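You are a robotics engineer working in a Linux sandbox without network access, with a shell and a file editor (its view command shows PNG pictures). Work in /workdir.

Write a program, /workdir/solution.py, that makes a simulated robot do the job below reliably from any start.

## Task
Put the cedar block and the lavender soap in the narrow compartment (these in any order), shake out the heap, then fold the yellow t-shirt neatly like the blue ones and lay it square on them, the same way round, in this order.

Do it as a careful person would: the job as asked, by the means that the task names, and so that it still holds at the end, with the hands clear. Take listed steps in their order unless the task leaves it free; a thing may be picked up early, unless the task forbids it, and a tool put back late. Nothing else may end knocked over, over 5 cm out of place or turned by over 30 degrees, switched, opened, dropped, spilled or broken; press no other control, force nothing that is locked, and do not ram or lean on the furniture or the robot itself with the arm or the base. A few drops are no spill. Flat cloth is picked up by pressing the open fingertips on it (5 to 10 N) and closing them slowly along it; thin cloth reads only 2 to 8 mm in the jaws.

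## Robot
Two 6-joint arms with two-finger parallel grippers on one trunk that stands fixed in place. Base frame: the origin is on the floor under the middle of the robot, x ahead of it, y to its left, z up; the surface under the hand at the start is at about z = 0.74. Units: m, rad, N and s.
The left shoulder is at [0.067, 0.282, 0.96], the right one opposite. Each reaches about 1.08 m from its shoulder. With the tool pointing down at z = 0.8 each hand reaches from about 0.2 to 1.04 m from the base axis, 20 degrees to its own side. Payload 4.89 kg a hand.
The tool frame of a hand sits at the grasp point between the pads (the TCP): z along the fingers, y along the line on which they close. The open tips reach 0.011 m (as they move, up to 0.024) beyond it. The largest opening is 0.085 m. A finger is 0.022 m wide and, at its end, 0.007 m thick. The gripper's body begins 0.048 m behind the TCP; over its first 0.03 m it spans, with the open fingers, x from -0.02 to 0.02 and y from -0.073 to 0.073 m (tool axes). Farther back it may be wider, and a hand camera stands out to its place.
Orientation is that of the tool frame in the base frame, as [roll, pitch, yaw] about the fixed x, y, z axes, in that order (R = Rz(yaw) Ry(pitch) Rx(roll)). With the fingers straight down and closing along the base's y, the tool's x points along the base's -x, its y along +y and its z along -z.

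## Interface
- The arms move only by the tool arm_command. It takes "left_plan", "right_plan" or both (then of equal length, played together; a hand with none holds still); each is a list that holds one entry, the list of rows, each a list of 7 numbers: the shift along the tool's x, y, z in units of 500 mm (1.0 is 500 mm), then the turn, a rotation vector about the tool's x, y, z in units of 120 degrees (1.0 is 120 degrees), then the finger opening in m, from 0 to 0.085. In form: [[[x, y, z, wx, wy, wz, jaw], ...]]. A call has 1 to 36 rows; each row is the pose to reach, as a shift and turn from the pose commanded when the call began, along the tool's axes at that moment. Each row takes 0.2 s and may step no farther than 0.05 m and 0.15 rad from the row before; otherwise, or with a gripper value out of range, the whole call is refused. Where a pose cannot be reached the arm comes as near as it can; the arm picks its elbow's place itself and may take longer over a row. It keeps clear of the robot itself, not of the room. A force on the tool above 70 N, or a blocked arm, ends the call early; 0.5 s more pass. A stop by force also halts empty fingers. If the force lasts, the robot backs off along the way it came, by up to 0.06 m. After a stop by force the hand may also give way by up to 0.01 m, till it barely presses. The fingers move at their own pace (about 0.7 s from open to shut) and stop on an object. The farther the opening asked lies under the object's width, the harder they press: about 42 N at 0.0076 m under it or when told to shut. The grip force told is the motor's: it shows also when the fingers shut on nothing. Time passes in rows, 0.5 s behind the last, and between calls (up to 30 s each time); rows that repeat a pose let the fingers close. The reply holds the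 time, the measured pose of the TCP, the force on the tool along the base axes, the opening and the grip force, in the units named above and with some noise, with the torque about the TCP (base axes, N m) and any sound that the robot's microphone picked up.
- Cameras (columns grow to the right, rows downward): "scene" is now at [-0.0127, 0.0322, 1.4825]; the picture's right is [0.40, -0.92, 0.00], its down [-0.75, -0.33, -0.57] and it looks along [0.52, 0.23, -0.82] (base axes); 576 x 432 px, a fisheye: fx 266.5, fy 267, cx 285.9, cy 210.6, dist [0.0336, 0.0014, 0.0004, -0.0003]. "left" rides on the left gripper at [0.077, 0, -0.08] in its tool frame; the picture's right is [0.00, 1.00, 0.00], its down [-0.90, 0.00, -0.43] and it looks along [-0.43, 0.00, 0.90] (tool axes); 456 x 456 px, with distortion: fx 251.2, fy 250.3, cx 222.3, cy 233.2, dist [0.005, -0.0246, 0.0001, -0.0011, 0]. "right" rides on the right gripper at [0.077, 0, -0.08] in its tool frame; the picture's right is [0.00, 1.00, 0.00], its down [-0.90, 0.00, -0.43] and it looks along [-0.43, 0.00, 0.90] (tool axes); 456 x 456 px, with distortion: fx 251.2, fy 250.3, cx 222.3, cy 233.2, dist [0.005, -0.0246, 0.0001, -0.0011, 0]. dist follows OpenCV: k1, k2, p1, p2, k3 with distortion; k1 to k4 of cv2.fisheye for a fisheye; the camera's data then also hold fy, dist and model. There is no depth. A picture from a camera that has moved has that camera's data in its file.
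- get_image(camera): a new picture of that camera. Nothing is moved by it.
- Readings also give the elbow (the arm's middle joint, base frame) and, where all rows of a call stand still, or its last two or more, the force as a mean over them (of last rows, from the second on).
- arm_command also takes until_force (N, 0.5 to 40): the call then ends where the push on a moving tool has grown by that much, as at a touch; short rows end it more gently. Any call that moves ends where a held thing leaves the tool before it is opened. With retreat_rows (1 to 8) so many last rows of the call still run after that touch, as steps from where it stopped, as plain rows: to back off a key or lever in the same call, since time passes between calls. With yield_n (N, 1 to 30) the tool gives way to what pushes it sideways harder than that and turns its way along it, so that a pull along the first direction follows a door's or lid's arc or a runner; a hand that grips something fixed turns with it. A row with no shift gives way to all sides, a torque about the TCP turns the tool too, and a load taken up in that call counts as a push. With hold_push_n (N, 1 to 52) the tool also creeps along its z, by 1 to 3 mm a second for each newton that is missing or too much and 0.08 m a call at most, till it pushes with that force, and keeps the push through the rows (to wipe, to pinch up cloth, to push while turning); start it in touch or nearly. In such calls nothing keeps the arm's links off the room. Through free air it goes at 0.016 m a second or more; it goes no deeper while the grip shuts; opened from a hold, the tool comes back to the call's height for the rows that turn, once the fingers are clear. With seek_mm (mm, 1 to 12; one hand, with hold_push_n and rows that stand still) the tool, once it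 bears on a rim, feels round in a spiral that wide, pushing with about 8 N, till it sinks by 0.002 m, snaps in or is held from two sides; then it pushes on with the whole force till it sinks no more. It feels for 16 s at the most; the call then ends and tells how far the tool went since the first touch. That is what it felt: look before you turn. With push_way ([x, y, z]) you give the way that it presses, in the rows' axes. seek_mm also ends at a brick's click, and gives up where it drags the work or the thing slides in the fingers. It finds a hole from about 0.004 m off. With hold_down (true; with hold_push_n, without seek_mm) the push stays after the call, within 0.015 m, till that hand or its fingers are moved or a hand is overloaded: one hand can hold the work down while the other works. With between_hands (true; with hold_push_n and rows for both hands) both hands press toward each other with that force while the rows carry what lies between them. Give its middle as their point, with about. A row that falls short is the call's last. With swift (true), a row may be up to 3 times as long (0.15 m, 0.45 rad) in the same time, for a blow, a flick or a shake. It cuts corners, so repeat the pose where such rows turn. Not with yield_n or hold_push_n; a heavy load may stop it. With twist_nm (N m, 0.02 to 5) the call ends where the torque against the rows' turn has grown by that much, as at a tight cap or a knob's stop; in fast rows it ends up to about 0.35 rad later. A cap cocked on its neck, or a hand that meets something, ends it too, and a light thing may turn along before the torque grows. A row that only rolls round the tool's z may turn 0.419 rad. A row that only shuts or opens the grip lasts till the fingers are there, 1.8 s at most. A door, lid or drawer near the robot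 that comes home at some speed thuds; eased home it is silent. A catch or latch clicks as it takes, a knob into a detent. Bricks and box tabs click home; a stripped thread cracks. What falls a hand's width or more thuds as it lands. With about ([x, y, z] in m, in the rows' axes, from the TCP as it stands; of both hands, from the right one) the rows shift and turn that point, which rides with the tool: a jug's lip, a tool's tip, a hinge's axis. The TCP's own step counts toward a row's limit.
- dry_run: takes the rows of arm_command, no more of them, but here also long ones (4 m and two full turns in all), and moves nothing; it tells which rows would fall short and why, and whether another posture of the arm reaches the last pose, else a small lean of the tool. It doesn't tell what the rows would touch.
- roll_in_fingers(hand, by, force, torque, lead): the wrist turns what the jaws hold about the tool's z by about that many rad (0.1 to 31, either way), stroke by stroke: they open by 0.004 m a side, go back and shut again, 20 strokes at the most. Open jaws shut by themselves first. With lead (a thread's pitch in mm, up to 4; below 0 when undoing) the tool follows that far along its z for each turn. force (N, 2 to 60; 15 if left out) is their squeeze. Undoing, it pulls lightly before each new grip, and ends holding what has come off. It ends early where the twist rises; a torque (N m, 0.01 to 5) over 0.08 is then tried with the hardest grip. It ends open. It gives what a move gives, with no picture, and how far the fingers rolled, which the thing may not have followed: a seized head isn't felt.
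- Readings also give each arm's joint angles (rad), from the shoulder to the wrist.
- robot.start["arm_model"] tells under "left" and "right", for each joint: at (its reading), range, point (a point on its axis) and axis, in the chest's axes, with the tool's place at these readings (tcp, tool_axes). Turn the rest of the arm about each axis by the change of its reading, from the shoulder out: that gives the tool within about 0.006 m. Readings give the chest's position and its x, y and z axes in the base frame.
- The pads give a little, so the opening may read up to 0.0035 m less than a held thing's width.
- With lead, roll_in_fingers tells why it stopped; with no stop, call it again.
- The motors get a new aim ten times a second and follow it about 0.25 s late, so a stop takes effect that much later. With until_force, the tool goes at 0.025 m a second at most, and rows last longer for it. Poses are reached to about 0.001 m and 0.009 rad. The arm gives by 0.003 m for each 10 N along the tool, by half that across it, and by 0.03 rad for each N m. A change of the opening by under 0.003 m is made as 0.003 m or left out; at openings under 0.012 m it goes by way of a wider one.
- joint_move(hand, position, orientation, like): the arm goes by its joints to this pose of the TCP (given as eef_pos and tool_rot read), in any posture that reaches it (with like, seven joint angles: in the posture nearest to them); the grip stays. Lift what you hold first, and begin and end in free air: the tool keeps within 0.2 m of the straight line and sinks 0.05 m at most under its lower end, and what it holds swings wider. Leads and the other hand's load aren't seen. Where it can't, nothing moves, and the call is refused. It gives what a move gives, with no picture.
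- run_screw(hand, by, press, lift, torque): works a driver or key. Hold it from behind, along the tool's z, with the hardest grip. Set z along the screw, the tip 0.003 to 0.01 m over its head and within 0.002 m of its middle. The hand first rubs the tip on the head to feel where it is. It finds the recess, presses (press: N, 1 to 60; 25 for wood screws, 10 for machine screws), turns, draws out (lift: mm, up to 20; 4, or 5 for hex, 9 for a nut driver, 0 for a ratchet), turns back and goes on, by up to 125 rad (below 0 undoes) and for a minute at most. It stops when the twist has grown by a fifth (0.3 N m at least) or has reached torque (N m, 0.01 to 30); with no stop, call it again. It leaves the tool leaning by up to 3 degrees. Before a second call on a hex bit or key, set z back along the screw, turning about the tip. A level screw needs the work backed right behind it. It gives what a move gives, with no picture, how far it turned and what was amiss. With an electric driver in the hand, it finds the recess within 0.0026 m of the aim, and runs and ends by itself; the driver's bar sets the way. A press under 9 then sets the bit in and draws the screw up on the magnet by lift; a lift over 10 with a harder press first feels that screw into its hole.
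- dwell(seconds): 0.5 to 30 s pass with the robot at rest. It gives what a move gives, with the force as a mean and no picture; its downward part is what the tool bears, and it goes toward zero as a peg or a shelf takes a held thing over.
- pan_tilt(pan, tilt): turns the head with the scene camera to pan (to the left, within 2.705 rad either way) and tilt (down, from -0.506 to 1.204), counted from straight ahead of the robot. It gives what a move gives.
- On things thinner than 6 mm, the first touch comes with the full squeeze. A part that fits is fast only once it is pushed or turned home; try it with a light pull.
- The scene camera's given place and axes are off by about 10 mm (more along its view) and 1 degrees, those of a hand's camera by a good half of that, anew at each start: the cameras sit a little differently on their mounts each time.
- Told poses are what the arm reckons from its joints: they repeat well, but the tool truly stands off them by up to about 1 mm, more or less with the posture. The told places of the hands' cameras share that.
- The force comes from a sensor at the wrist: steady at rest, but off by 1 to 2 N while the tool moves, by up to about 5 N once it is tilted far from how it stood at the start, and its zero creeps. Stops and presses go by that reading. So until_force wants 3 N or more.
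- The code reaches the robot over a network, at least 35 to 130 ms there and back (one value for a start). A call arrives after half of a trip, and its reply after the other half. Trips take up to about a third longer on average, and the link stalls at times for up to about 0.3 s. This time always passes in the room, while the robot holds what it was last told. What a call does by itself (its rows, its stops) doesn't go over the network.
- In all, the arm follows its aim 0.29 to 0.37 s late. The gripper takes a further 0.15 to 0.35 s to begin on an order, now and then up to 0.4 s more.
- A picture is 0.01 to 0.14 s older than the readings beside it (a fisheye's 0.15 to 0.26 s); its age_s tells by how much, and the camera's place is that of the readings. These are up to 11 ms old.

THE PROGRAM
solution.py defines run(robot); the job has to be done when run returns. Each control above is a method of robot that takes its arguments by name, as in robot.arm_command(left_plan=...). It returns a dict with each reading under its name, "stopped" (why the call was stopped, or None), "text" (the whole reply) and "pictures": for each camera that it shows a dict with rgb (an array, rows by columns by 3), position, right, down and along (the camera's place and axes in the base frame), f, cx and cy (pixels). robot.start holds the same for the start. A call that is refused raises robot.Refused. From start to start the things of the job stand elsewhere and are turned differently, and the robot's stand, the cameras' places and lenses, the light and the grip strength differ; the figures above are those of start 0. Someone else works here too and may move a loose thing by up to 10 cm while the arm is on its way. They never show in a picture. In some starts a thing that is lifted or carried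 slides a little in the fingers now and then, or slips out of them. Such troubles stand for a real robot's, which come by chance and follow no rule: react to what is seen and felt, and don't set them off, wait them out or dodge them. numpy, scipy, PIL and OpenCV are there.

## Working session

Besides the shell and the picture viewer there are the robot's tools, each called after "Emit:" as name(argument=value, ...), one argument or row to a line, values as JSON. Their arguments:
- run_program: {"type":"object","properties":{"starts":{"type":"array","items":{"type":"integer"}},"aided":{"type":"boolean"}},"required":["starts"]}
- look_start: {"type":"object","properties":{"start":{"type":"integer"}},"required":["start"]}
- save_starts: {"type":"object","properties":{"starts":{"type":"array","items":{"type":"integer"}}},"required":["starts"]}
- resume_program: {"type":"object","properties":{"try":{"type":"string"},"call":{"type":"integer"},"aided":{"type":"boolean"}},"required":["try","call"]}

Start 0 reads:
clock: 0.0
left_eef_pos: [0.6232, 0.3165, 1.0486]
left_tool_rot: [-3.142, 0.0, -3.141]
left_wrist_force: [0.0, 0.0, 0.0]
left_ft_torque: [0.0, 0.0, 0.0]
left_finger_gap: 0.0851
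left_finger_force: 0.0
left_joint angles: [-0.054, 0.178, 0.0, 1.62, 1.798, 1.571, -0.054]
left_elbow: [0.1351, 0.4169, 1.3779]
right_eef_pos: [0.6776, -0.3184, 1.0183]
right_tool_rot: [-3.141, 0.002, -3.14]
right_wrist_force: [0.0, 0.0, 0.0]
right_ft_torque: [0.0, 0.0, 0.0]
right_finger_gap: 0.0851
right_finger_force: 0.1
right_joint angles: [-0.054, 0.318, 0.0, 1.52, 1.84, 1.571, -0.054]
right_elbow: [0.1931, -0.4202, 1.364]
chest position: [0.0001, -0.0001, 0.9598]
chest axes: [[1.0, 0.0004, 0.0], [-0.0004, 1.0, 0.0], [0.0, 0.0, 1.0]]
head pan, tilt: [0.414, 0.969]
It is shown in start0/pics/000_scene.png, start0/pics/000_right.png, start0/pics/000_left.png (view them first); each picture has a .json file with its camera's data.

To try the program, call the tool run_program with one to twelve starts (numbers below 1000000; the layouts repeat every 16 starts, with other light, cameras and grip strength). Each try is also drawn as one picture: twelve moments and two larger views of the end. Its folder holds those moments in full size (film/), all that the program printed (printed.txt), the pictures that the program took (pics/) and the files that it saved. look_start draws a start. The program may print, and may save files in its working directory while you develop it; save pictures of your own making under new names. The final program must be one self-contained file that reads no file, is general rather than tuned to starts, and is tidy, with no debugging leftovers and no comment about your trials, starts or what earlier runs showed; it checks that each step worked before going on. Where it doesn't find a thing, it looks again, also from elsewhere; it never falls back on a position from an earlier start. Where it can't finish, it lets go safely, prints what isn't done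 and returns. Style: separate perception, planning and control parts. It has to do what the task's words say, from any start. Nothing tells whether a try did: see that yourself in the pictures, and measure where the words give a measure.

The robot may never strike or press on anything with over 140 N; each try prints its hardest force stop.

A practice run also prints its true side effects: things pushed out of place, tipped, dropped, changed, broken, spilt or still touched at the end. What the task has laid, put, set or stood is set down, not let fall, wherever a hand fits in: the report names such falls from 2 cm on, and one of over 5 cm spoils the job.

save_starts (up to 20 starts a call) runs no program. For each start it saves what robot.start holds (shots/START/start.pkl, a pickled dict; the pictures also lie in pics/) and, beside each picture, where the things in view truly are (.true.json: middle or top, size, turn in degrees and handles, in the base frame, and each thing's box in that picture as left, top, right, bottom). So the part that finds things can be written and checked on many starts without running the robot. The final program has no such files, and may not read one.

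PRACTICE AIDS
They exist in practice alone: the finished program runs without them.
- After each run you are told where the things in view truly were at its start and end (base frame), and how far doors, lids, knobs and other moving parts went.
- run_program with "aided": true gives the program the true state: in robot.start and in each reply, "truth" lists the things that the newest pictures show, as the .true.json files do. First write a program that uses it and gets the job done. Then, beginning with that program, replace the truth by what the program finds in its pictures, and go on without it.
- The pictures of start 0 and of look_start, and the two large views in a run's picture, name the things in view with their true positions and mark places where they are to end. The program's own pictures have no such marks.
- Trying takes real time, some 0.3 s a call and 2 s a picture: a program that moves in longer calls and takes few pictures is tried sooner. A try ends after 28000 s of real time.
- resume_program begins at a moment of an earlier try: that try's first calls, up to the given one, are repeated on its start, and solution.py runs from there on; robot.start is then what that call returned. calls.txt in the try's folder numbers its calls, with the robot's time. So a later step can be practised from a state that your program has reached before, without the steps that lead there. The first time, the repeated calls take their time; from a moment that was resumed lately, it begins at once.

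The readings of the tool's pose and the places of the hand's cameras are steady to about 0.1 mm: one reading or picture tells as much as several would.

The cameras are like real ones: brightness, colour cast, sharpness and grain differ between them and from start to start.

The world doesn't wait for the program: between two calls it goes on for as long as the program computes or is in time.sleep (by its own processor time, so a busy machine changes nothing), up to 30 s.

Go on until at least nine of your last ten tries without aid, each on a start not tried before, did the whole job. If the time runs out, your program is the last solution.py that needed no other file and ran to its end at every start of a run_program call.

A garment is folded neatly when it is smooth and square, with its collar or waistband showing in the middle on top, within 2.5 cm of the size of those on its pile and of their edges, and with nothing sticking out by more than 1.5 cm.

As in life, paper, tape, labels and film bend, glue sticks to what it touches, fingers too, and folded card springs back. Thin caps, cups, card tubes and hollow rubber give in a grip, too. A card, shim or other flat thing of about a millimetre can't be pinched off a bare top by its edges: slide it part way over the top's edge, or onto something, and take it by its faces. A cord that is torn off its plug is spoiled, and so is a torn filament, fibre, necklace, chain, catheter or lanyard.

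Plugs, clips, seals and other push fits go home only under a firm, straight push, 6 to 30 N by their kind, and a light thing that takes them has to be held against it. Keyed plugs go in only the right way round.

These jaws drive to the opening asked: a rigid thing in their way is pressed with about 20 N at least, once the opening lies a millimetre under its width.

```bash
cd /workdir; ls -laR . | head -50; cat start0/pics/*.json; nproc; free -g; python3 -V; pip list 2>/dev/null
```

```text
.:
total 16
drwxr-xr-x  4 agent agent 4096 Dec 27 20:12 .
drwxr-xr-x 22 root  root  4096 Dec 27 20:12 ..
drwxr-xr-x  2 agent agent 4096 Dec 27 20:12 pics
drwxr-xr-x  3 agent agent 4096 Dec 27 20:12 start0

./pics:
total 8
drwxr-xr-x 2 agent agent 4096 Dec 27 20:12 .
drwxr-xr-x 4 agent agent 4096 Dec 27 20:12 ..

./start0:
total 12
drwxr-xr-x 3 agent agent 4096 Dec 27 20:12 .
drwxr-xr-x 4 agent agent 4096 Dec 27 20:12 ..
drwxr-xr-x 2 agent agent 4096 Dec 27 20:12 pics

./start0/pics:
total 952
drwxr-xr-x 2 agent agent   4096 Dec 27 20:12 .
drwxr-xr-x 3 agent agent   4096 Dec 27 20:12 ..
-rw-r--r-- 1 agent agent    273 Jan  1  1970 000_left.json
-rw-r--r-- 1 agent agent 307582 Jan  1  1970 000_left.png
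-rw-r--r-- 1 agent agent    272 Jan  1  1970 000_right.json
-rw-r--r-- 1 agent agent 292139 Jan  1  1970 000_right.png
-rw-r--r-- 1 agent agent    275 Jan  1  1970 000_scene.json
-rw-r--r-- 1 agent agent 347694 Jan  1  1970 000_scene.png
{"position": [0.5466, 0.3167, 1.1281], "right": [-0.0008, 1.0, 0.0011], "down": [0.9027, 0.0002, 0.4302], "along": [0.4302, 0.0013, -0.9027], "f": 251.2, "cx": 222.3, "cy": 233.2, "fy": 250.3, "dist": [0.005, -0.0246, 0.0001, -0.0011, 0], "model": "radial", "age_s": 0.035}{"position": [0.5997, -0.3184, 1.0987], "right": [-0.0016, 1.0, 0.0014], "down": [0.9023, 0.0008, 0.431], "along": [0.431, 0.0019, -0.9023], "f": 251.2, "cx": 222.3, "cy": 233.2, "fy": 250.3, "dist": [0.005, -0.0246, 0.0001, -0.0011, 0], "model": "radial", "age_s": 0.044}{"position": [-0.0127, 0.0322, 1.4825], "right": [0.4022, -0.9156, 0.0], "down": [-0.7545, -0.3314, -0.5664], "along": [0.5186, 0.2278, -0.8241], "f": 266.5, "cx": 285.9, "cy": 210.6, "fy": 267.0, "dist": [0.0336, 0.0014, 0.0004, -0.0003], "model": "fisheye", "age_s": 0.231}2
               total        used        free      shared  buff/cache   available
Mem:               3           0           3           0           0           3
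Swap:              0           0           0
Python 3.13.15
```

View /workdir/start0/pics/000_scene.png

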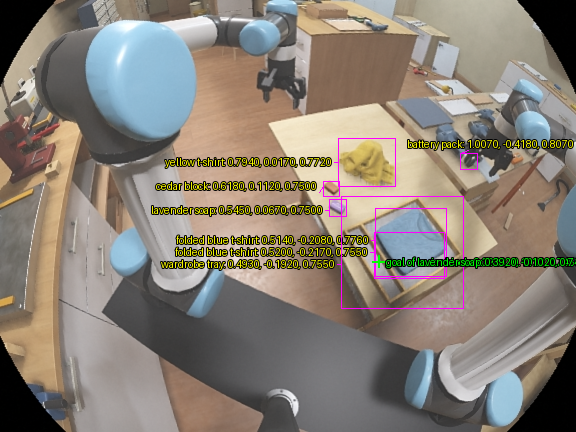

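View /workdir/start0/pics/000_left.png

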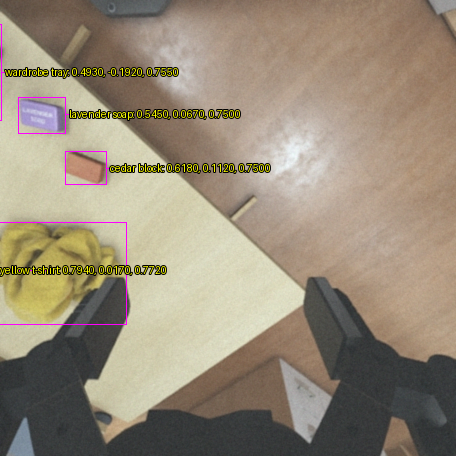

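View /workdir/start0/pics/000_right.png

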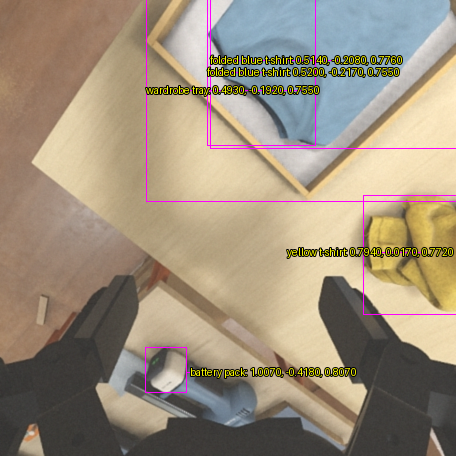

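Emit:
save_starts(
  starts=[0,1,2,3,4,5,6,7,8,9,10,11,12,13,14,15],
)

```text
shots/0: start.pkl, pics/000_scene.true.json, pics/000_right.true.json, pics/000_left.true.json
shots/1: start.pkl, pics/000_scene.true.json, pics/000_right.true.json, pics/000_left.true.json
shots/2: start.pkl, pics/000_scene.true.json, pics/000_right.true.json, pics/000_left.true.json
shots/3: start.pkl, pics/000_scene.true.json, pics/000_right.true.json, pics/000_left.true.json
shots/4: start.pkl, pics/000_scene.true.json, pics/000_right.true.json, pics/000_left.true.json
shots/5: start.pkl, pics/000_scene.true.json, pics/000_right.true.json, pics/000_left.true.json
shots/6: start.pkl, pics/000_scene.true.json, pics/000_right.true.json, pics/000_left.true.json
shots/7: start.pkl, pics/000_scene.true.json, pics/000_right.true.json, pics/000_left.true.json
shots/8: start.pkl, pics/000_scene.true.json, pics/000_right.true.json, pics/000_left.true.json
shots/9: start.pkl, pics/000_scene.true.json, pics/000_right.true.json, pics/000_left.true.json
shots/10: start.pkl, pics/000_scene.true.json, pics/000_right.true.json, pics/000_left.true.json
shots/11: start.pkl, pics/000_scene.true.json, pics/000_right.true.json, pics/000_left.true.json
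shots/12: start.pkl, pics/000_scene.true.json, pics/000_right.true.json, pics/000_left.true.json
shots/13: start.pkl, pics/000_scene.true.json, pics/000_right.true.json, pics/000_left.true.json
shots/14: start.pkl, pics/000_scene.true.json, pics/000_right.true.json, pics/000_left.true.json
shots/15: start.pkl, pics/000_scene.true.json, pics/000_right.true.json, pics/000_left.true.json
```

```bash
cd /workdir; ls -R shots | head -40; cat shots/0/pics/*scene.true.json; python3 -c "
import numpy, scipy, cv2, PIL; print(numpy.__version__, scipy.__version__, cv2.__version__, PIL.__version__)
import importlib
for m in ['matplotlib','mujoco','skimage','sklearn','numba','torch']:
    try: importlib.import_module(m); print(m,'yes')
    except Exception as e: print(m,'no')
"; which gcc g++ cc clang
```

```text
shots:
0
1
10
11
12
13
14
15
2
3
4
5
6
7
8
9

shots/0:
pics
start.pkl

shots/0/pics:
000_left.json
000_left.png
000_left.true.json
000_right.json
000_right.png
000_right.true.json
000_scene.json
000_scene.png
000_scene.true.json

shots/1:
pics
start.pkl

shots/1/pics:
000_left.json
000_left.png
{"time_s": 0.0, "things": [{"name": "cedar block", "centre": [0.618, 0.112, 0.75], "size": [0.05, 0.032, 0.02], "yaw": 67.0, "tilt": 0, "foot_top_z": [0.74, 0.76], "box": [323, 181, 339, 196]}, {"name": "narrow compartment", "top": [0.392, -0.102, 0.745], "size": [0.25, 0.052], "yaw": -132.0}, {"name": "lavender soap", "centre": [0.545, 0.067, 0.75], "size": [0.052, 0.034, 0.02], "yaw": 77.0, "tilt": 0, "foot_top_z": [0.74, 0.76], "box": [329, 199, 346, 216]}, {"name": "yellow t-shirt", "centre": [0.794, 0.017, 0.772], "corners": [[0.818, 0.137, 0.743], [0.762, 0.126, 0.744], [0.74, -0.098, 0.748], [0.83, -0.085, 0.742]], "top_z": 0.851, "own_corners": [[0.736, 0.072, 0.741], [0.792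, 0.025, 0.741], [0.755, -0.086, 0.741], [0.812, 0.11, 0.741]], "lies_open": 0.21, "neck": [0.834, -0.059, 0.745], "box": [338, 138, 395, 186]}, {"name": "folded blue t-shirt", "centre": [0.514, -0.208, 0.776], "size": [0.189, 0.229, 0.021], "yaw": -131.0, "tilt": 0, "foot_top_z": [0.766, 0.787], "box": [375, 208, 446, 276]}, {"name": "folded blue t-shirt", "centre": [0.52, -0.217, 0.755], "size": [0.189, 0.229, 0.021], "yaw": -132.0, "tilt": 0, "foot_top_z": [0.743, 0.767], "box": [374, 232, 444, 278]}, {"name": "wardrobe tray", "centre": [0.493, -0.192, 0.755], "size": [0.27, 0.34, 0.03], "yaw": -132.0, "tilt": 0, "foot_top_z": [0.74, 0.77], "box": [341, 196, 463, 308]}, {"name": "battery pack", "centre": [1.007, -0.418, 0.807], "size": [0.052, 0.051, 0.053], "yaw": -42.0, "tilt": 90, "foot_top_z": [0.781, 0.832], "box": [460, 153, 477, 169]}]}2.3.5 1.16.1 4.12.0 12.3.0
matplotlib no
mujoco yes
skimage no
sklearn no
numba no
torch nowhich: no gcc in (/usr/local/sbin:/usr/local/bin:/usr/sbin:/usr/bin:/sbin:/bin)
which: no g++ in (/usr/local/sbin:/usr/local/bin:/usr/sbin:/usr/bin:/sbin:/bin)
which: no cc in (/usr/local/sbin:/usr/local/bin:/usr/sbin:/usr/bin:/sbin:/bin)
which: no clang in (/usr/local/sbin:/usr/local/bin:/usr/sbin:/usr/bin:/sbin:/bin)
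```

```bash
cd /workdir; python3 -c "
import json,pickle,numpy as np
from PIL import Image
for s in range(16):
    t=json.load(open(f'shots/{s}/pics/000_scene.true.json'))
    print('---',s)
    for th in t['things']:
        th.pop('box',None)
        if 'yellow' in th['name']: print('  ',th['name'],th['centre'],th['top_z'],th['lies_open'])
        else: print('  ',th['name'],th.get('centre',th.get('top')),th.get('size'),th.get('yaw'))
for k in range(4):
    im=Image.new('RGB',(576*2*1,432*2))
    for i in range(4):
        im.paste(Image.open(f'shots/{k*4+i}/pics/000_scene.png'),(576*(i%2),432*(i//2)))
    im.save(f'pics/sheet{k}.png')
d=pickle.load(open('shots/0/start.pkl','rb'))
for k,v in d.items():
    if k!='pictures': print(k,':',v)
print({k:v for k,v in d['pictures']['scene'].items() if k!='rgb'})
import mujoco; print(mujoco.__version__)
"
```

```text
--- 0
   cedar block [0.618, 0.112, 0.75] [0.05, 0.032, 0.02] 67.0
   narrow compartment [0.392, -0.102, 0.745] [0.25, 0.052] -132.0
   lavender soap [0.545, 0.067, 0.75] [0.052, 0.034, 0.02] 77.0
   yellow t-shirt [0.794, 0.017, 0.772] 0.851 0.21
   folded blue t-shirt [0.514, -0.208, 0.776] [0.189, 0.229, 0.021] -131.0
   folded blue t-shirt [0.52, -0.217, 0.755] [0.189, 0.229, 0.021] -132.0
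   wardrobe tray [0.493, -0.192, 0.755] [0.27, 0.34, 0.03] -132.0
   battery pack [1.007, -0.418, 0.807] [0.052, 0.051, 0.053] -42.0
--- 1
   cedar block [0.611, 0.071, 0.75] [0.05, 0.032, 0.02] -70.0
   narrow compartment [0.366, -0.137, 0.745] [0.25, 0.052] -136.0
   lavender soap [0.49, 0.037, 0.75] [0.052, 0.034, 0.02] 25.0
   yellow t-shirt [0.725, -0.038, 0.772] 0.851 0.2
   folded blue t-shirt [0.479, -0.252, 0.776] [0.189, 0.229, 0.021] -136.0
   folded blue t-shirt [0.48, -0.262, 0.755] [0.189, 0.229, 0.021] -137.0
   wardrobe tray [0.459, -0.234, 0.755] [0.27, 0.34, 0.03] -136.0
   battery pack [0.972, -0.454, 0.807] [0.052, 0.051, 0.053] -42.0
--- 2
   cedar block [0.54, 0.027, 0.75] [0.05, 0.032, 0.02] 78.0
   narrow compartment [0.357, -0.138, 0.745] [0.25, 0.052] -135.0
   lavender soap [0.449, 0.035, 0.75] [0.052, 0.034, 0.02] -147.0
   yellow t-shirt [0.727, -0.077, 0.772] 0.851 0.21
   folded blue t-shirt [0.473, -0.251, 0.776] [0.189, 0.229, 0.021] -134.0
   folded blue t-shirt [0.475, -0.26, 0.755] [0.189, 0.229, 0.021] -136.0
   wardrobe tray [0.453, -0.233, 0.755] [0.27, 0.34, 0.03] -135.0
--- 3
   cedar block [0.67, 0.174, 0.75] [0.05, 0.032, 0.02] -63.0
   narrow compartment [0.472, -0.02, 0.745] [0.25, 0.052] -138.0
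   lavender soap [0.629, 0.1, 0.75] [0.052, 0.034, 0.02] -24.0
   yellow t-shirt [0.858, 0.056, 0.772] 0.851 0.21
   folded blue t-shirt [0.582, -0.139, 0.776] [0.189, 0.229, 0.021] -137.0
   folded blue t-shirt [0.582, -0.149, 0.755] [0.189, 0.229, 0.021] -139.0
   wardrobe tray [0.563, -0.12, 0.755] [0.27, 0.34, 0.03] -138.0
--- 4
   cedar block [0.781, 0.162, 0.75] [0.05, 0.032, 0.02] -173.0
   narrow compartment [0.539, -0.03, 0.745] [0.25, 0.052] -134.0
   lavender soap [0.656, 0.116, 0.75] [0.052, 0.034, 0.02] -107.0
   yellow t-shirt [0.897, 0.095, 0.772] 0.851 0.21
   folded blue t-shirt [0.656, -0.142, 0.776] [0.189, 0.229, 0.021] -134.0
   wardrobe tray [0.636, -0.125, 0.755] [0.27, 0.34, 0.03] -134.0
   folded blue t-shirt [0.659, -0.151, 0.755] [0.189, 0.229, 0.021] -135.0
--- 5
   cedar block [0.637, 0.164, 0.75] [0.05, 0.032, 0.02] 113.0
   narrow compartment [0.428, -0.067, 0.745] [0.25, 0.052] -135.0
   lavender soap [0.589, 0.05, 0.75] [0.052, 0.034, 0.02] -176.0
   yellow t-shirt [0.819, 0.003, 0.772] 0.851 0.21
   folded blue t-shirt [0.543, -0.18, 0.776] [0.189, 0.229, 0.021] -134.0
   folded blue t-shirt [0.546, -0.189, 0.755] [0.189, 0.229, 0.021] -136.0
   wardrobe tray [0.523, -0.163, 0.755] [0.27, 0.34, 0.03] -135.0
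--- 6
   cedar block [0.724, 0.251, 0.75] [0.05, 0.032, 0.02] -46.0
   narrow compartment [0.479, 0.038, 0.745] [0.25, 0.052] -133.0
   lavender soap [0.649, 0.198, 0.75] [0.052, 0.034, 0.02] 57.0
   yellow t-shirt [0.884, 0.127, 0.772] 0.851 0.21
   folded blue t-shirt [0.597, -0.072, 0.776] [0.189, 0.229, 0.021] -133.0
   folded blue t-shirt [0.602, -0.081, 0.755] [0.189, 0.229, 0.021] -134.0
   wardrobe tray [0.577, -0.055, 0.755] [0.27, 0.34, 0.03] -133.0
--- 7
   cedar block [0.658, 0.113, 0.75] [0.05, 0.032, 0.02] -138.0
   narrow compartment [0.474, -0.116, 0.745] [0.25, 0.052] -136.0
   lavender soap [0.56, 0.048, 0.75] [0.052, 0.034, 0.02] 157.0
   yellow t-shirt [0.84, -0.05, 0.772] 0.851 0.21
   folded blue t-shirt [0.589, -0.23, 0.776] [0.189, 0.229, 0.021] -135.0
   folded blue t-shirt [0.591, -0.239, 0.755] [0.189, 0.229, 0.021] -136.0
   wardrobe tray [0.569, -0.212, 0.755] [0.27, 0.34, 0.03] -136.0
--- 8
   cedar block [0.68, 0.296, 0.75] [0.05, 0.032, 0.02] 78.0
   narrow compartment [0.462, 0.085, 0.745] [0.25, 0.052] -139.0
   lavender soap [0.593, 0.216, 0.75] [0.052, 0.034, 0.02] 6.0
   yellow t-shirt [0.792, 0.139, 0.772] 0.851 0.21
   folded blue t-shirt [0.569, -0.036, 0.776] [0.189, 0.229, 0.021] -138.0
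   folded blue t-shirt [0.569, -0.046, 0.755] [0.189, 0.229, 0.021] -139.0
   wardrobe tray [0.55, -0.017, 0.755] [0.27, 0.34, 0.03] -139.0
--- 9
   cedar block [0.69, 0.293, 0.75] [0.05, 0.032, 0.02] 8.0
   narrow compartment [0.472, 0.056, 0.745] [0.25, 0.052] -137.0
   lavender soap [0.592, 0.23, 0.75] [0.052, 0.034, 0.02] 159.0
   yellow t-shirt [0.837, 0.135, 0.772] 0.851 0.21
   folded blue t-shirt [0.583, -0.062, 0.776] [0.189, 0.229, 0.021] -137.0
   folded blue t-shirt [0.584, -0.071, 0.755] [0.189, 0.229, 0.021] -138.0
   wardrobe tray [0.564, -0.043, 0.755] [0.27, 0.34, 0.03] -137.0
--- 10
   cedar block [0.574, 0.211, 0.75] [0.05, 0.032, 0.02] -140.0
   narrow compartment [0.392, -0.032, 0.745] [0.25, 0.052] -135.0
   lavender soap [0.521, 0.105, 0.75] [0.052, 0.034, 0.02] -100.0
   yellow t-shirt [0.773, 0.071, 0.772] 0.851 0.21
   folded blue t-shirt [0.508, -0.145, 0.776] [0.189, 0.229, 0.021] -134.0
   folded blue t-shirt [0.51, -0.153, 0.755] [0.189, 0.229, 0.021] -136.0
   wardrobe tray [0.488, -0.127, 0.755] [0.27, 0.34, 0.03] -135.0
--- 11
   cedar block [0.633, 0.161, 0.75] [0.05, 0.032, 0.02] 73.0
   narrow compartment [0.448, -0.049, 0.745] [0.25, 0.052] -140.0
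   lavender soap [0.608, 0.076, 0.75] [0.052, 0.034, 0.02] 124.0
   yellow t-shirt [0.838, 0.004, 0.772] 0.851 0.2
   folded blue t-shirt [0.553, -0.172, 0.776] [0.189, 0.229, 0.021] -139.0
   folded blue t-shirt [0.552, -0.183, 0.755] [0.189, 0.229, 0.021] -141.0
   wardrobe tray [0.535, -0.153, 0.755] [0.27, 0.34, 0.03] -140.0
--- 12
   cedar block [0.685, 0.204, 0.75] [0.05, 0.032, 0.02] 25.0
   narrow compartment [0.493, -0.027, 0.745] [0.25, 0.052] -135.0
   lavender soap [0.637, 0.126, 0.75] [0.052, 0.034, 0.02] -124.0
   yellow t-shirt [0.832, 0.056, 0.772] 0.851 0.2
   folded blue t-shirt [0.608, -0.14, 0.776] [0.189, 0.229, 0.021] -135.0
   folded blue t-shirt [0.61, -0.149, 0.755] [0.189, 0.229, 0.021] -136.0
   wardrobe tray [0.588, -0.123, 0.755] [0.27, 0.34, 0.03] -135.0
--- 13
   cedar block [0.709, 0.156, 0.75] [0.05, 0.032, 0.02] 170.0
   narrow compartment [0.534, -0.032, 0.745] [0.25, 0.052] -135.0
   lavender soap [0.656, 0.097, 0.75] [0.052, 0.034, 0.02] 45.0
   yellow t-shirt [0.91, 0.015, 0.772] 0.851 0.21
   folded blue t-shirt [0.649, -0.145, 0.776] [0.189, 0.229, 0.021] -134.0
   folded blue t-shirt [0.652, -0.153, 0.755] [0.189, 0.229, 0.021] -136.0
   wardrobe tray [0.629, -0.127, 0.755] [0.27, 0.34, 0.03] -135.0
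--- 14
   cedar block [0.652, 0.177, 0.75] [0.05, 0.032, 0.02] -144.0
   narrow compartment [0.4, -0.03, 0.745] [0.25, 0.052] -134.0
   lavender soap [0.513, 0.152, 0.75] [0.052, 0.034, 0.02] 46.0
   yellow t-shirt [0.756, 0.035, 0.772] 0.851 0.21
   folded blue t-shirt [0.518, -0.14, 0.776] [0.189, 0.229, 0.021] -133.0
   folded blue t-shirt [0.522, -0.149, 0.755] [0.189, 0.229, 0.021] -135.0
   wardrobe tray [0.497, -0.123, 0.755] [0.27, 0.34, 0.03] -134.0
--- 15
   cedar block [0.596, 0.191, 0.75] [0.05, 0.032, 0.02] -5.0
   narrow compartment [0.397, -0.018, 0.745] [0.25, 0.052] -135.0
   lavender soap [0.531, 0.117, 0.75] [0.052, 0.034, 0.02] 136.0
   yellow t-shirt [0.79, 0.094, 0.772] 0.851 0.21
   folded blue t-shirt [0.513, -0.13, 0.776] [0.189, 0.229, 0.021] -134.0
   folded blue t-shirt [0.516, -0.138, 0.755] [0.189, 0.229, 0.021] -135.0
   wardrobe tray [0.493, -0.112, 0.755] [0.27, 0.34, 0.03] -135.0
stopped : None
text : clock: 0.0
left_eef_pos: [0.6232, 0.3165, 1.0486]
left_tool_rot: [-3.142, 0.0, -3.141]
left_wrist_force: [0.0, 0.0, 0.0]
left_ft_torque: [0.0, 0.0, 0.0]
left_finger_gap: 0.0851
left_finger_force: 0.0
left_joint angles: [-0.054, 0.178, 0.0, 1.62, 1.798, 1.571, -0.054]
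left_elbow: [0.1351, 0.4169, 1.3779]
right_eef_pos: [0.6776, -0.3184, 1.0183]
right_tool_rot: [-3.141, 0.002, -3.14]
right_wrist_force: [0.0, 0.0, 0.0]
right_ft_torque: [0.0, 0.0, 0.0]
right_finger_gap: 0.0851
right_finger_force: 0.1
right_joint angles: [-0.054, 0.318, 0.0, 1.52, 1.84, 1.571, -0.054]
right_elbow: [0.1931, -0.4202, 1.364]
chest position: [0.0001, -0.0001, 0.9598]
chest axes: [[1.0, 0.0004, 0.0], [-0.0004, 1.0, 0.0], [0.0, 0.0, 1.0]]
head pan, tilt: [0.414, 0.969]
clock : 0.0
left_eef_pos : [0.6232, 0.3165, 1.0486]
left_tool_rot : [-3.142, 0.0, -3.141]
left_wrist_force : [0.0, 0.0, 0.0]
left_ft_torque : [0.0, 0.0, 0.0]
left_finger_gap : 0.0851
left_finger_force : 0.0
left_joint angles : [-0.054, 0.178, 0.0, 1.62, 1.798, 1.571, -0.054]
left_elbow : [0.1351, 0.4169, 1.3779]
right_eef_pos : [0.6776, -0.3184, 1.0183]
right_tool_rot : [-3.141, 0.002, -3.14]
right_wrist_force : [0.0, 0.0, 0.0]
right_ft_torque : [0.0, 0.0, 0.0]
right_finger_gap : 0.0851
right_finger_force : 0.1
right_joint angles : [-0.054, 0.318, 0.0, 1.52, 1.84, 1.571, -0.054]
right_elbow : [0.1931, -0.4202, 1.364]
chest position : [0.0001, -0.0001, 0.9598]
chest axes : [[1.0, 0.0004, 0.0], [-0.0004, 1.0, 0.0], [0.0, 0.0, 1.0]]
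head pan, tilt : [0.414, 0.969]
arm_model : {'left': {'at': [-0.05428, 0.17733, 0.0, 1.61949, 1.79717, 1.57097, -0.05411], 'range': [[-2.96706, 2.96706], [-1.65806, 1.95477], [0.0, 0.0], [0.03491, 2.86234], [-1.15192, 4.76475], [-2.96706, 2.96706], [-3.05433, 3.05433]], 'point': [[0.06, 0.42, 0.0], [0.0675, 0.2822, 0.0], [0.0675, 0.2822, 0.0], [0.1352, 0.4171, 0.4183], [0.5167, 0.4378, 0.3305], [0.5236, 0.311, 0.3305], [0.6235, 0.3164, 0.2305]], 'axis': [[0.0, 0.0, -1.0], [-0.0542, 0.9985, 0.0], [0.0, 0.0, 0.0], [-0.0542, 0.9985, 0.0], [0.0542, -0.9985, 0.0], [0.9985, 0.0542, 0.0004], [-0.0004, -0.0003, 1.0]], 'slides': [False, False, False, False, False, False, False], 'tcp': [0.6235, 0.3164, 0.0885], 'tool_axes': [[-1.0, -0.0001, -0.0004], [-0.0001, 1.0, 0.0003], [0.0004, 0.0003, -1.0]]}, 'right': {'at': [-0.05341, 0.31748, 0.0, 1.52053, 1.83923, 1.57045, -0.05393], 'range': [[-2.96706, 2.96706], [-1.65806, 1.95477], [0.0, 0.0], [0.03491, 2.86234], [-1.15192, 4.76475], [-2.96706, 2.96706], [-3.05433, 3.05433]], 'point': [[0.06, -0.42, 0.0], [0.0674, -0.2822, 0.0], [0.0674, -0.2822, 0.0], [0.1929, -0.4201, 0.4037], [0.5704, -0.4403, 0.3002], [0.5772, -0.3135, 0.3002], [0.6772, -0.3188, 0.2003]], 'axis': [[0.0, 0.0, 1.0], [0.0534, 0.9986, 0.0], [0.0, 0.0, 0.0], [0.0534, 0.9986, 0.0], [-0.0534, -0.9986, 0.0], [-0.9986, 0.0534, -0.0011], [0.0011, 0.0003, -1.0]], 'slides': [False, False, False, False, False, False, False], 'tcp': [0.6773, -0.3187, 0.0583], 'tool_axes': [[-1.0, -0.0006, -0.0011], [-0.0006, 1.0, 0.0003], [0.0011, 0.0003, -1.0]]}}
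{'position': array([-0.0127,  0.0322,  1.4825]), 'right': array([ 0.4022, -0.9156,  0.    ]), 'down': array([-0.7545, -0.3314, -0.5664]), 'along': array([ 0.5186,  0.2278, -0.8241]), 'f': 266.5, 'cx': 285.9, 'cy': 210.6, 'fy': 267.0, 'dist': array([ 0.0336,  0.0014,  0.0004, -0.0003]), 'model': 'fisheye', 'age_s': 0.231}
3.10.0
```

View /workdir/pics/sheet0.png

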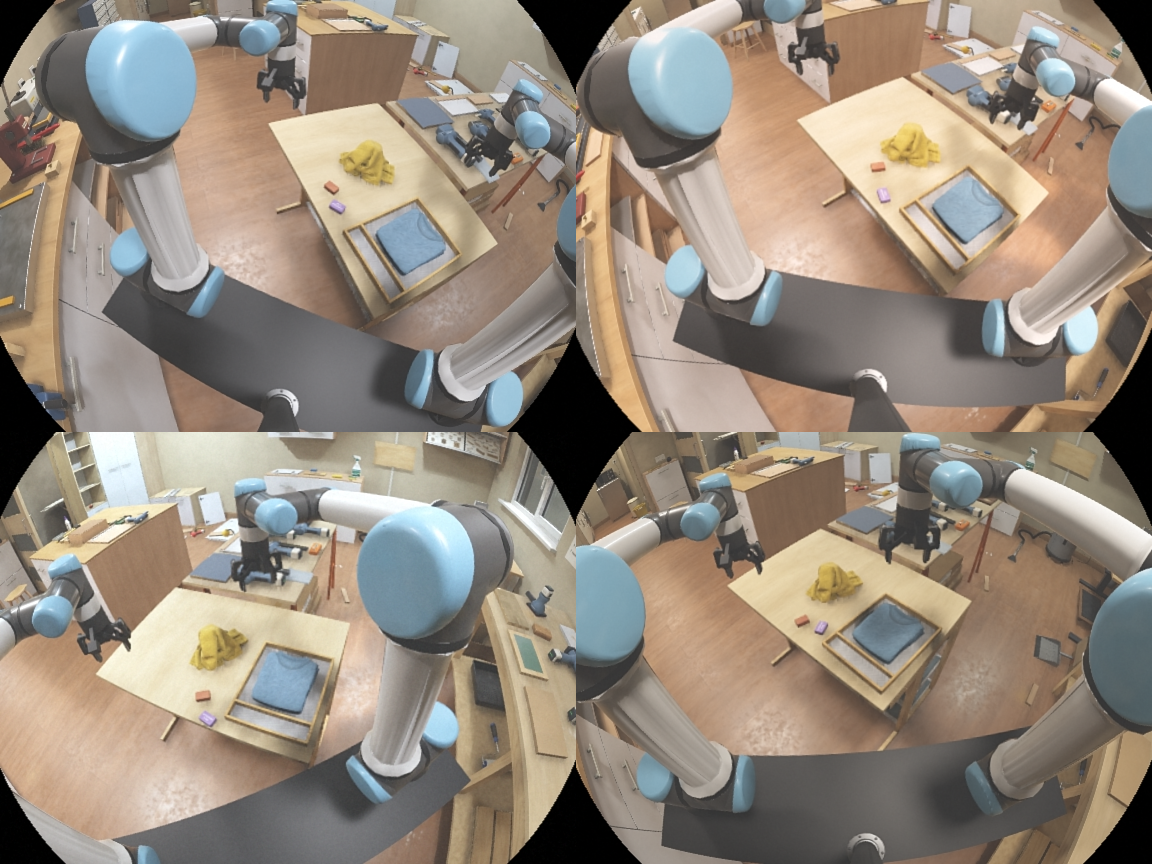

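View /workdir/pics/sheet1.png

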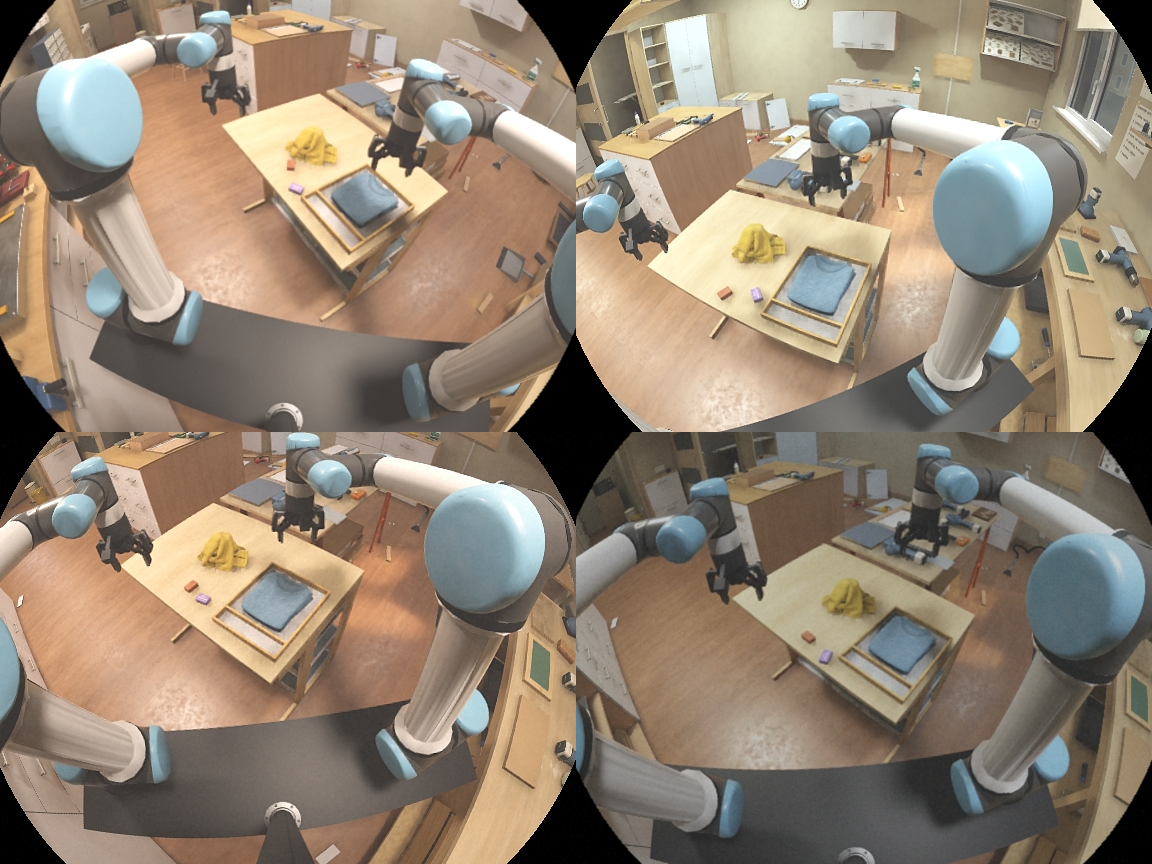

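```bash
cd /workdir; python3 -c "
import json,pickle,numpy as np
from PIL import Image
for s in range(16):
    t=json.load(open(f'shots/{s}/pics/000_scene.true.json'))
    T={th['name']:th for th in t['things']}
    tr=T['wardrobe tray']; a=np.radians(tr['yaw']); c=np.array(tr['centre'][:2])
    R=np.array([[np.cos(a),np.sin(a)],[-np.sin(a),np.cos(a)]])
    y=T['yellow t-shirt']
    f=lambda p: np.round(R@(np.array(p[:2])-c),3).tolist()
    oc=np.array(y['own_corners'])
    print(s,f(y['centre']),[f(p) for p in y['own_corners']],'neck',f(y['neck']),y['neck'][2], np.round(np.linalg.norm(oc-np.roll(oc,1,0),axis=1),3))
ims=[]
im=Image.new('RGB',(1200,1200))
for s in range(16):
    t=json.load(open(f'shots/{s}/pics/000_scene.true.json'))
    T={th['name']:th for th in t['things']}
    b=T['yellow t-shirt']['box']; cx=(b[0]+b[2])//2; cy=(b[1]+b[3])//2
    im.paste(Image.open(f'shots/{s}/pics/000_scene.png').crop((cx-40,cy-40,cx+40,cy+40)).resize((300,300),Image.LANCZOS),(300*(s%4),300*(s//4)))
im.save('pics/heaps.png')
im=Image.new('RGB',(456*3,456*2))
for i,s in enumerate([1,3,6]):
    im.paste(Image.open(f'shots/{s}/pics/000_left.png'),(456*i,0))
    im.paste(Image.open(f'shots/{s}/pics/000_right.png'),(456*i,456))
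im.save('pics/hands.png')
"
```

```text
0 [-0.357, 0.084] [[-0.359, 0.004], [-0.361, 0.077], [-0.254, 0.124], [-0.438, 0.035]] neck [-0.327, 0.164] 0.745 [0.085 0.073 0.117 0.204]
1 [-0.327, 0.044] [[-0.321, -0.035], [-0.331, 0.037], [-0.229, 0.095], [-0.403, -0.013]] neck [-0.306, 0.128] 0.745 [0.085 0.073 0.117 0.204]
2 [-0.304, 0.083] [[-0.276, 0.009], [-0.306, 0.076], [-0.224, 0.159], [-0.361, 0.008]] neck [-0.307, 0.17] 0.745 [0.085 0.073 0.117 0.204]
3 [-0.337, 0.067] [[-0.297, -0.003], [-0.337, 0.06], [-0.27, 0.154], [-0.381, -0.016]] neck [-0.353, 0.151] 0.745 [0.085 0.074 0.116 0.204]
4 [-0.34, 0.035] [[-0.349, -0.043], [-0.345, 0.029], [-0.234, 0.067], [-0.425, -0.006]] neck [-0.304, 0.114] 0.745 [0.085 0.072 0.117 0.204]
5 [-0.327, 0.092] [[-0.344, 0.014], [-0.332, 0.086], [-0.218, 0.112], [-0.416, 0.059]] neck [-0.282, 0.166] 0.745 [0.085 0.072 0.116 0.204]
6 [-0.342, 0.1] [[-0.37, 0.026], [-0.348, 0.096], [-0.232, 0.106], [-0.435, 0.081]] neck [-0.288, 0.168] 0.745 [0.086 0.073 0.116 0.205]
7 [-0.307, 0.072] [[-0.323, -0.006], [-0.313, 0.066], [-0.199, 0.095], [-0.396, 0.038]] neck [-0.264, 0.147] 0.745 [0.085 0.073 0.118 0.205]
8 [-0.285, 0.041] [[-0.282, -0.039], [-0.288, 0.034], [-0.185, 0.089], [-0.362, -0.013]] neck [-0.26, 0.124] 0.745 [0.085 0.074 0.117 0.204]
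9 [-0.321, 0.056] [[-0.3, -0.021], [-0.324, 0.049], [-0.236, 0.125], [-0.385, -0.014]] neck [-0.317, 0.142] 0.745 [0.085 0.074 0.117 0.204]
10 [-0.342, 0.062] [[-0.369, -0.013], [-0.348, 0.057], [-0.232, 0.068], [-0.435, 0.042]] neck [-0.288, 0.129] 0.745 [0.085 0.072 0.117 0.205]
11 [-0.333, 0.074] [[-0.29, 0.008], [-0.332, 0.067], [-0.271, 0.166], [-0.372, -0.011]] neck [-0.354, 0.159] 0.745 [0.085 0.073 0.116 0.204]
12 [-0.299, 0.046] [[-0.293, -0.033], [-0.302, 0.039], [-0.2, 0.097], [-0.375, -0.01]] neck [-0.277, 0.13] 0.745 [0.085 0.073 0.117 0.205]
13 [-0.299, 0.098] [[-0.313, 0.021], [-0.305, 0.093], [-0.192, 0.124], [-0.387, 0.064]] neck [-0.258, 0.175] 0.745 [0.086 0.073 0.117 0.205]
14 [-0.294, 0.077] [[-0.323, 0.002], [-0.3, 0.072], [-0.183, 0.079], [-0.387, 0.059]] neck [-0.238, 0.143] 0.745 [0.085 0.073 0.117 0.204]
15 [-0.356, 0.064] [[-0.361, -0.015], [-0.359, 0.058], [-0.251, 0.101], [-0.438, 0.02]] neck [-0.322, 0.144] 0.745 [0.085 0.073 0.116 0.204]
```

View /workdir/pics/heaps.png

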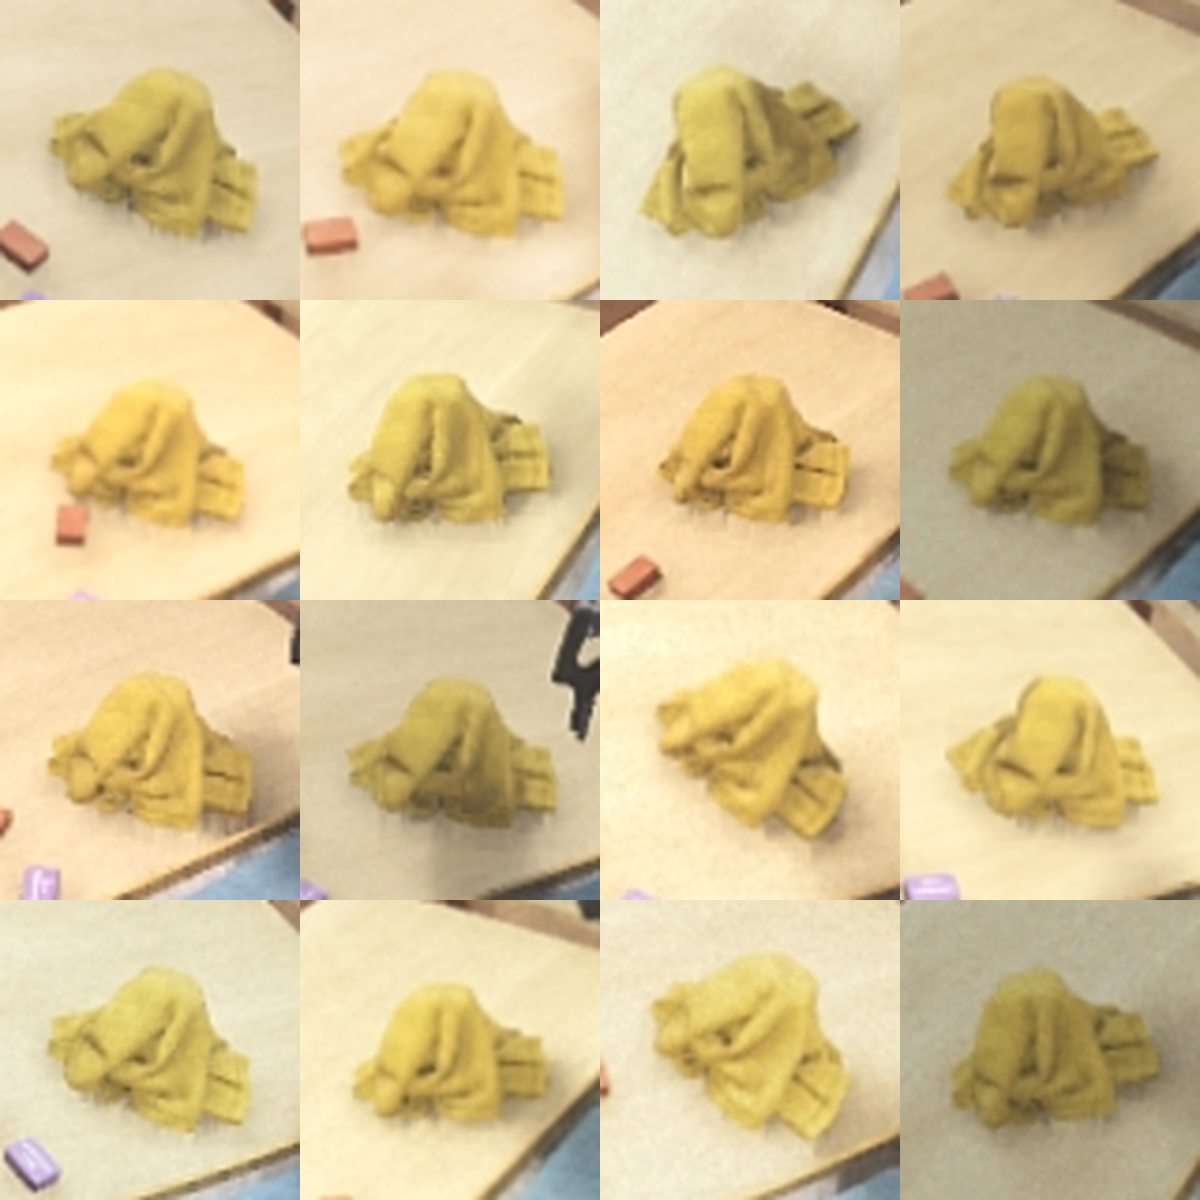

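View /workdir/pics/hands.png

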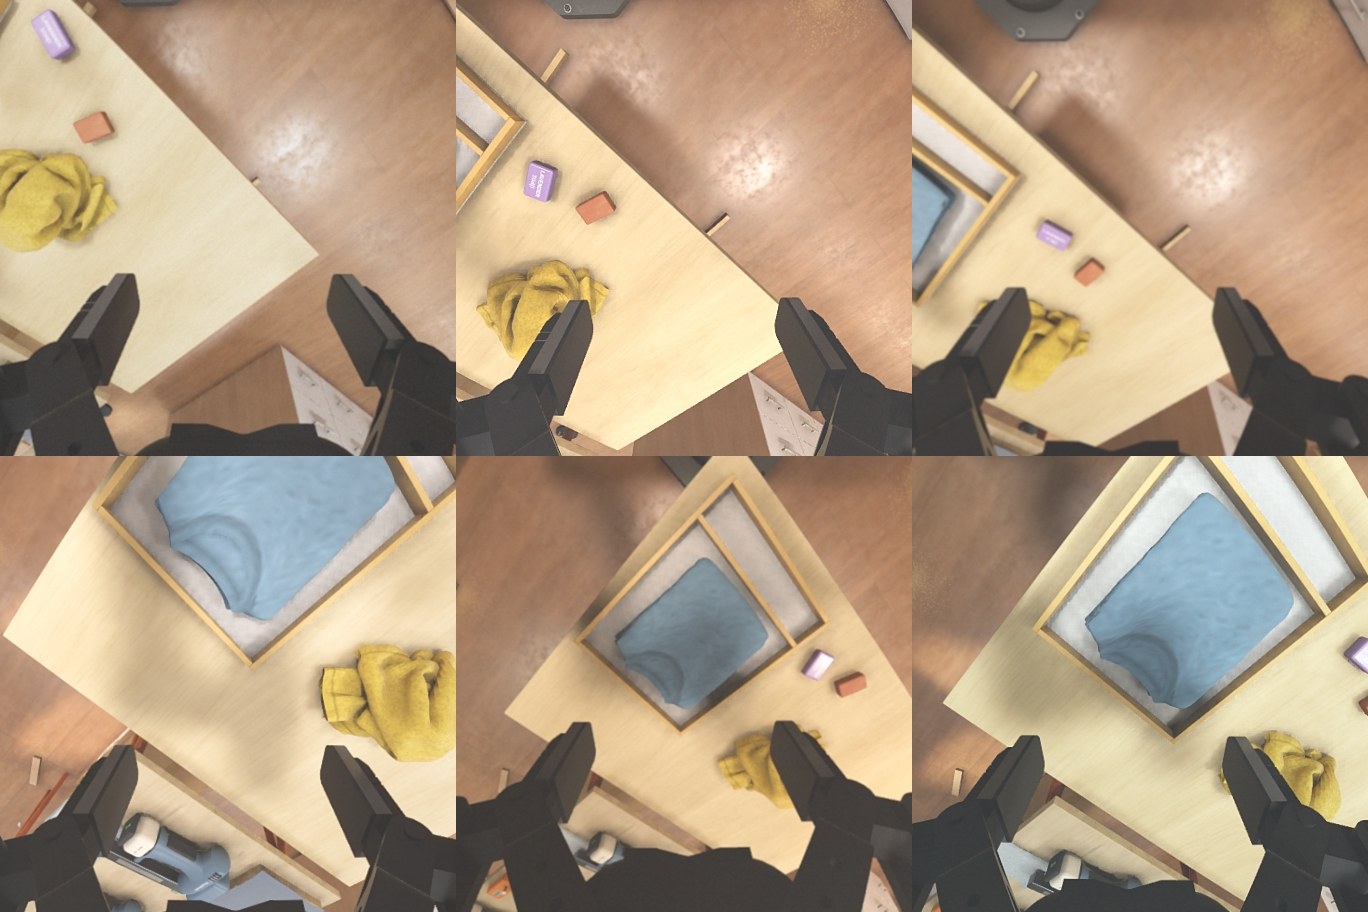

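Emit:
look_start(
  start=3,
)

```text
clock: 0.0
left_eef_pos: [0.6267, 0.2978, 1.0341]
left_tool_rot: [-3.14, -0.002, 3.141]
left_wrist_force: [0.0, 0.0, 0.0]
left_ft_torque: [0.0, 0.0, 0.0]
left_finger_gap: 0.085
left_finger_force: 0.0
left_joint angles: [-0.021, 0.202, 0.0, 1.627, 1.827, 1.569, -0.023]
left_elbow: [0.145, 0.4149, 1.376]
right_eef_pos: [0.5377, -0.1575, 1.1018]
right_tool_rot: [3.142, 0.0, 3.141]
right_wrist_force: [0.0, 0.0, 0.0]
right_ft_torque: [0.0, 0.0, 0.0]
right_finger_gap: 0.085
right_finger_force: 0.0
right_joint angles: [0.255, 0.091, 0.0, 1.581, 1.672, 1.571, 0.253]
right_elbow: [0.0958, -0.4041, 1.3829]
chest position: [-0.0003, 0.0001, 0.96]
chest axes: [[1.0, 0.0, 0.0], [0.0, 1.0, 0.0], [0.0, 0.0, 1.0]]
head pan, tilt: [-0.084, 0.948]
pictures: runs/002_start3/pics/000_scene.png, runs/002_start3/pics/000_right.png, runs/002_start3/pics/000_left.png
```

```bash
mkdir -p /workdir/dev && cd /workdir && cat > dev/geo.py <<'EOF'
import json,pickle,numpy as np,cv2
from PIL import Image
def loadpic(png):
    d=json.load(open(png[:-4]+'.json'))
    d['rgb']=np.array(Image.open(png).convert('RGB'))
    for k in ('position','right','down','along','dist'): d[k]=np.array(d[k],float)
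    return d
def project(p,P):
    P=np.asarray(P,float)
    d=P-p['position']
    x,y,z=d@p['right'],d@p['down'],d@p['along']
    k=p['dist']
    if p['model']=='fisheye':
        r=np.hypot(x,y)+1e-12; t=np.arctan2(r,z); t2=t*t
        td=t*(1+t2*(k[0]+t2*(k[1]+t2*(k[2]+t2*k[3]))))
        a,b=td*x/r,td*y/r
    else:
        z=np.maximum(z,1e-4); a,b=x/z,y/z; r2=np.minimum(a*a+b*b,2.5)
        s=1+r2*(k[0]+r2*(k[1]+r2*k[4]))
        a,b=a*s+2*k[2]*a*b+k[3]*(r2+2*a*a), b*s+k[2]*(r2+2*b*b)+2*k[3]*a*b
    return np.stack([p['f']*a+p['cx'],p['fy']*b+p['cy']],-1)
def topdown(p,origin,ex,ey,xr,yr,z=0.74,res=0.001):
    xs=np.arange(xr[0],xr[1],res); ys=np.arange(yr[1],yr[0],-res)
    X,Y=np.meshgrid(xs,ys)
    P=np.zeros(X.shape+(3,)); P[...,:2]=origin+X[...,None]*ex+Y[...,None]*ey; P[...,2]=z
    uv=project(p,P).astype(np.float32)
    return cv2.remap(p['rgb'],uv[...,0],uv[...,1],cv2.INTER_CUBIC)
def grid(im,xr,yr,res,step=0.1):
    im=im.copy()
    for x in np.arange(np.ceil(xr[0]/step)*step,xr[1],step):
        c=int(round((x-xr[0])/res)); 
        if c<im.shape[1]: im[::4,c]=(255,0,0); cv2.putText(im,f'{x:.2f}',(c+2,12),0,0.4,(255,0,0),1)
    for y in np.arange(np.ceil(yr[0]/step)*step,yr[1],step):
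        r=int(round((yr[1]-y)/res))
        if r<im.shape[0]: im[r,::4]=(255,0,0); cv2.putText(im,f'{y:.2f}',(2,r-2),0,0.4,(255,0,0),1)
    return im
def truth(s):
    t=json.load(open(f'/workdir/shots/{s}/pics/000_scene.true.json'))
    T={}
    for th in t['things']: T.setdefault(th['name'],th)
    return T
def trayframe(s):
    tr=truth(s)['wardrobe tray']; a=np.radians(tr['yaw'])
    return np.array(tr['centre'][:2]),np.array([np.cos(a),np.sin(a)]),np.array([-np.sin(a),np.cos(a)])
EOF
cat > dev/t1.py <<'EOF'
from geo import *
ims=[]
for s in [0,3,5,8]:
    o,ex,ey=trayframe(s)
    p=loadpic(f'/workdir/shots/{s}/pics/000_scene.png')
    xr,yr=(-0.9,0.4),(-0.4,0.5)
    ims.append(grid(topdown(p,o,ex,ey,xr,yr,res=0.002),xr,yr,0.002))
    print(s,'robot',np.round([-o@ex,-o@ey],2),'L',np.round([([.06,.42]-o)@ex,([.06,.42]-o)@ey],2),'R',np.round([([.06,-.42]-o)@ex,([.06,-.42]-o)@ey],2))
Image.fromarray(np.vstack([np.hstack(ims[:2]),np.hstack(ims[2:])])).save('/workdir/pics/top.png')
EOF
cd dev && python3 t1.py
```

```text
0 robot [ 0.19 -0.49] L [-0.17 -0.73] R [ 0.46 -0.17]
3 robot [ 0.34 -0.47] L [ 0.01 -0.74] R [ 0.57 -0.11]
5 robot [ 0.25 -0.49] L [-0.08 -0.74] R [ 0.51 -0.15]
8 robot [ 0.4  -0.37] L [ 0.08 -0.65] R [ 0.63 -0.02]
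```

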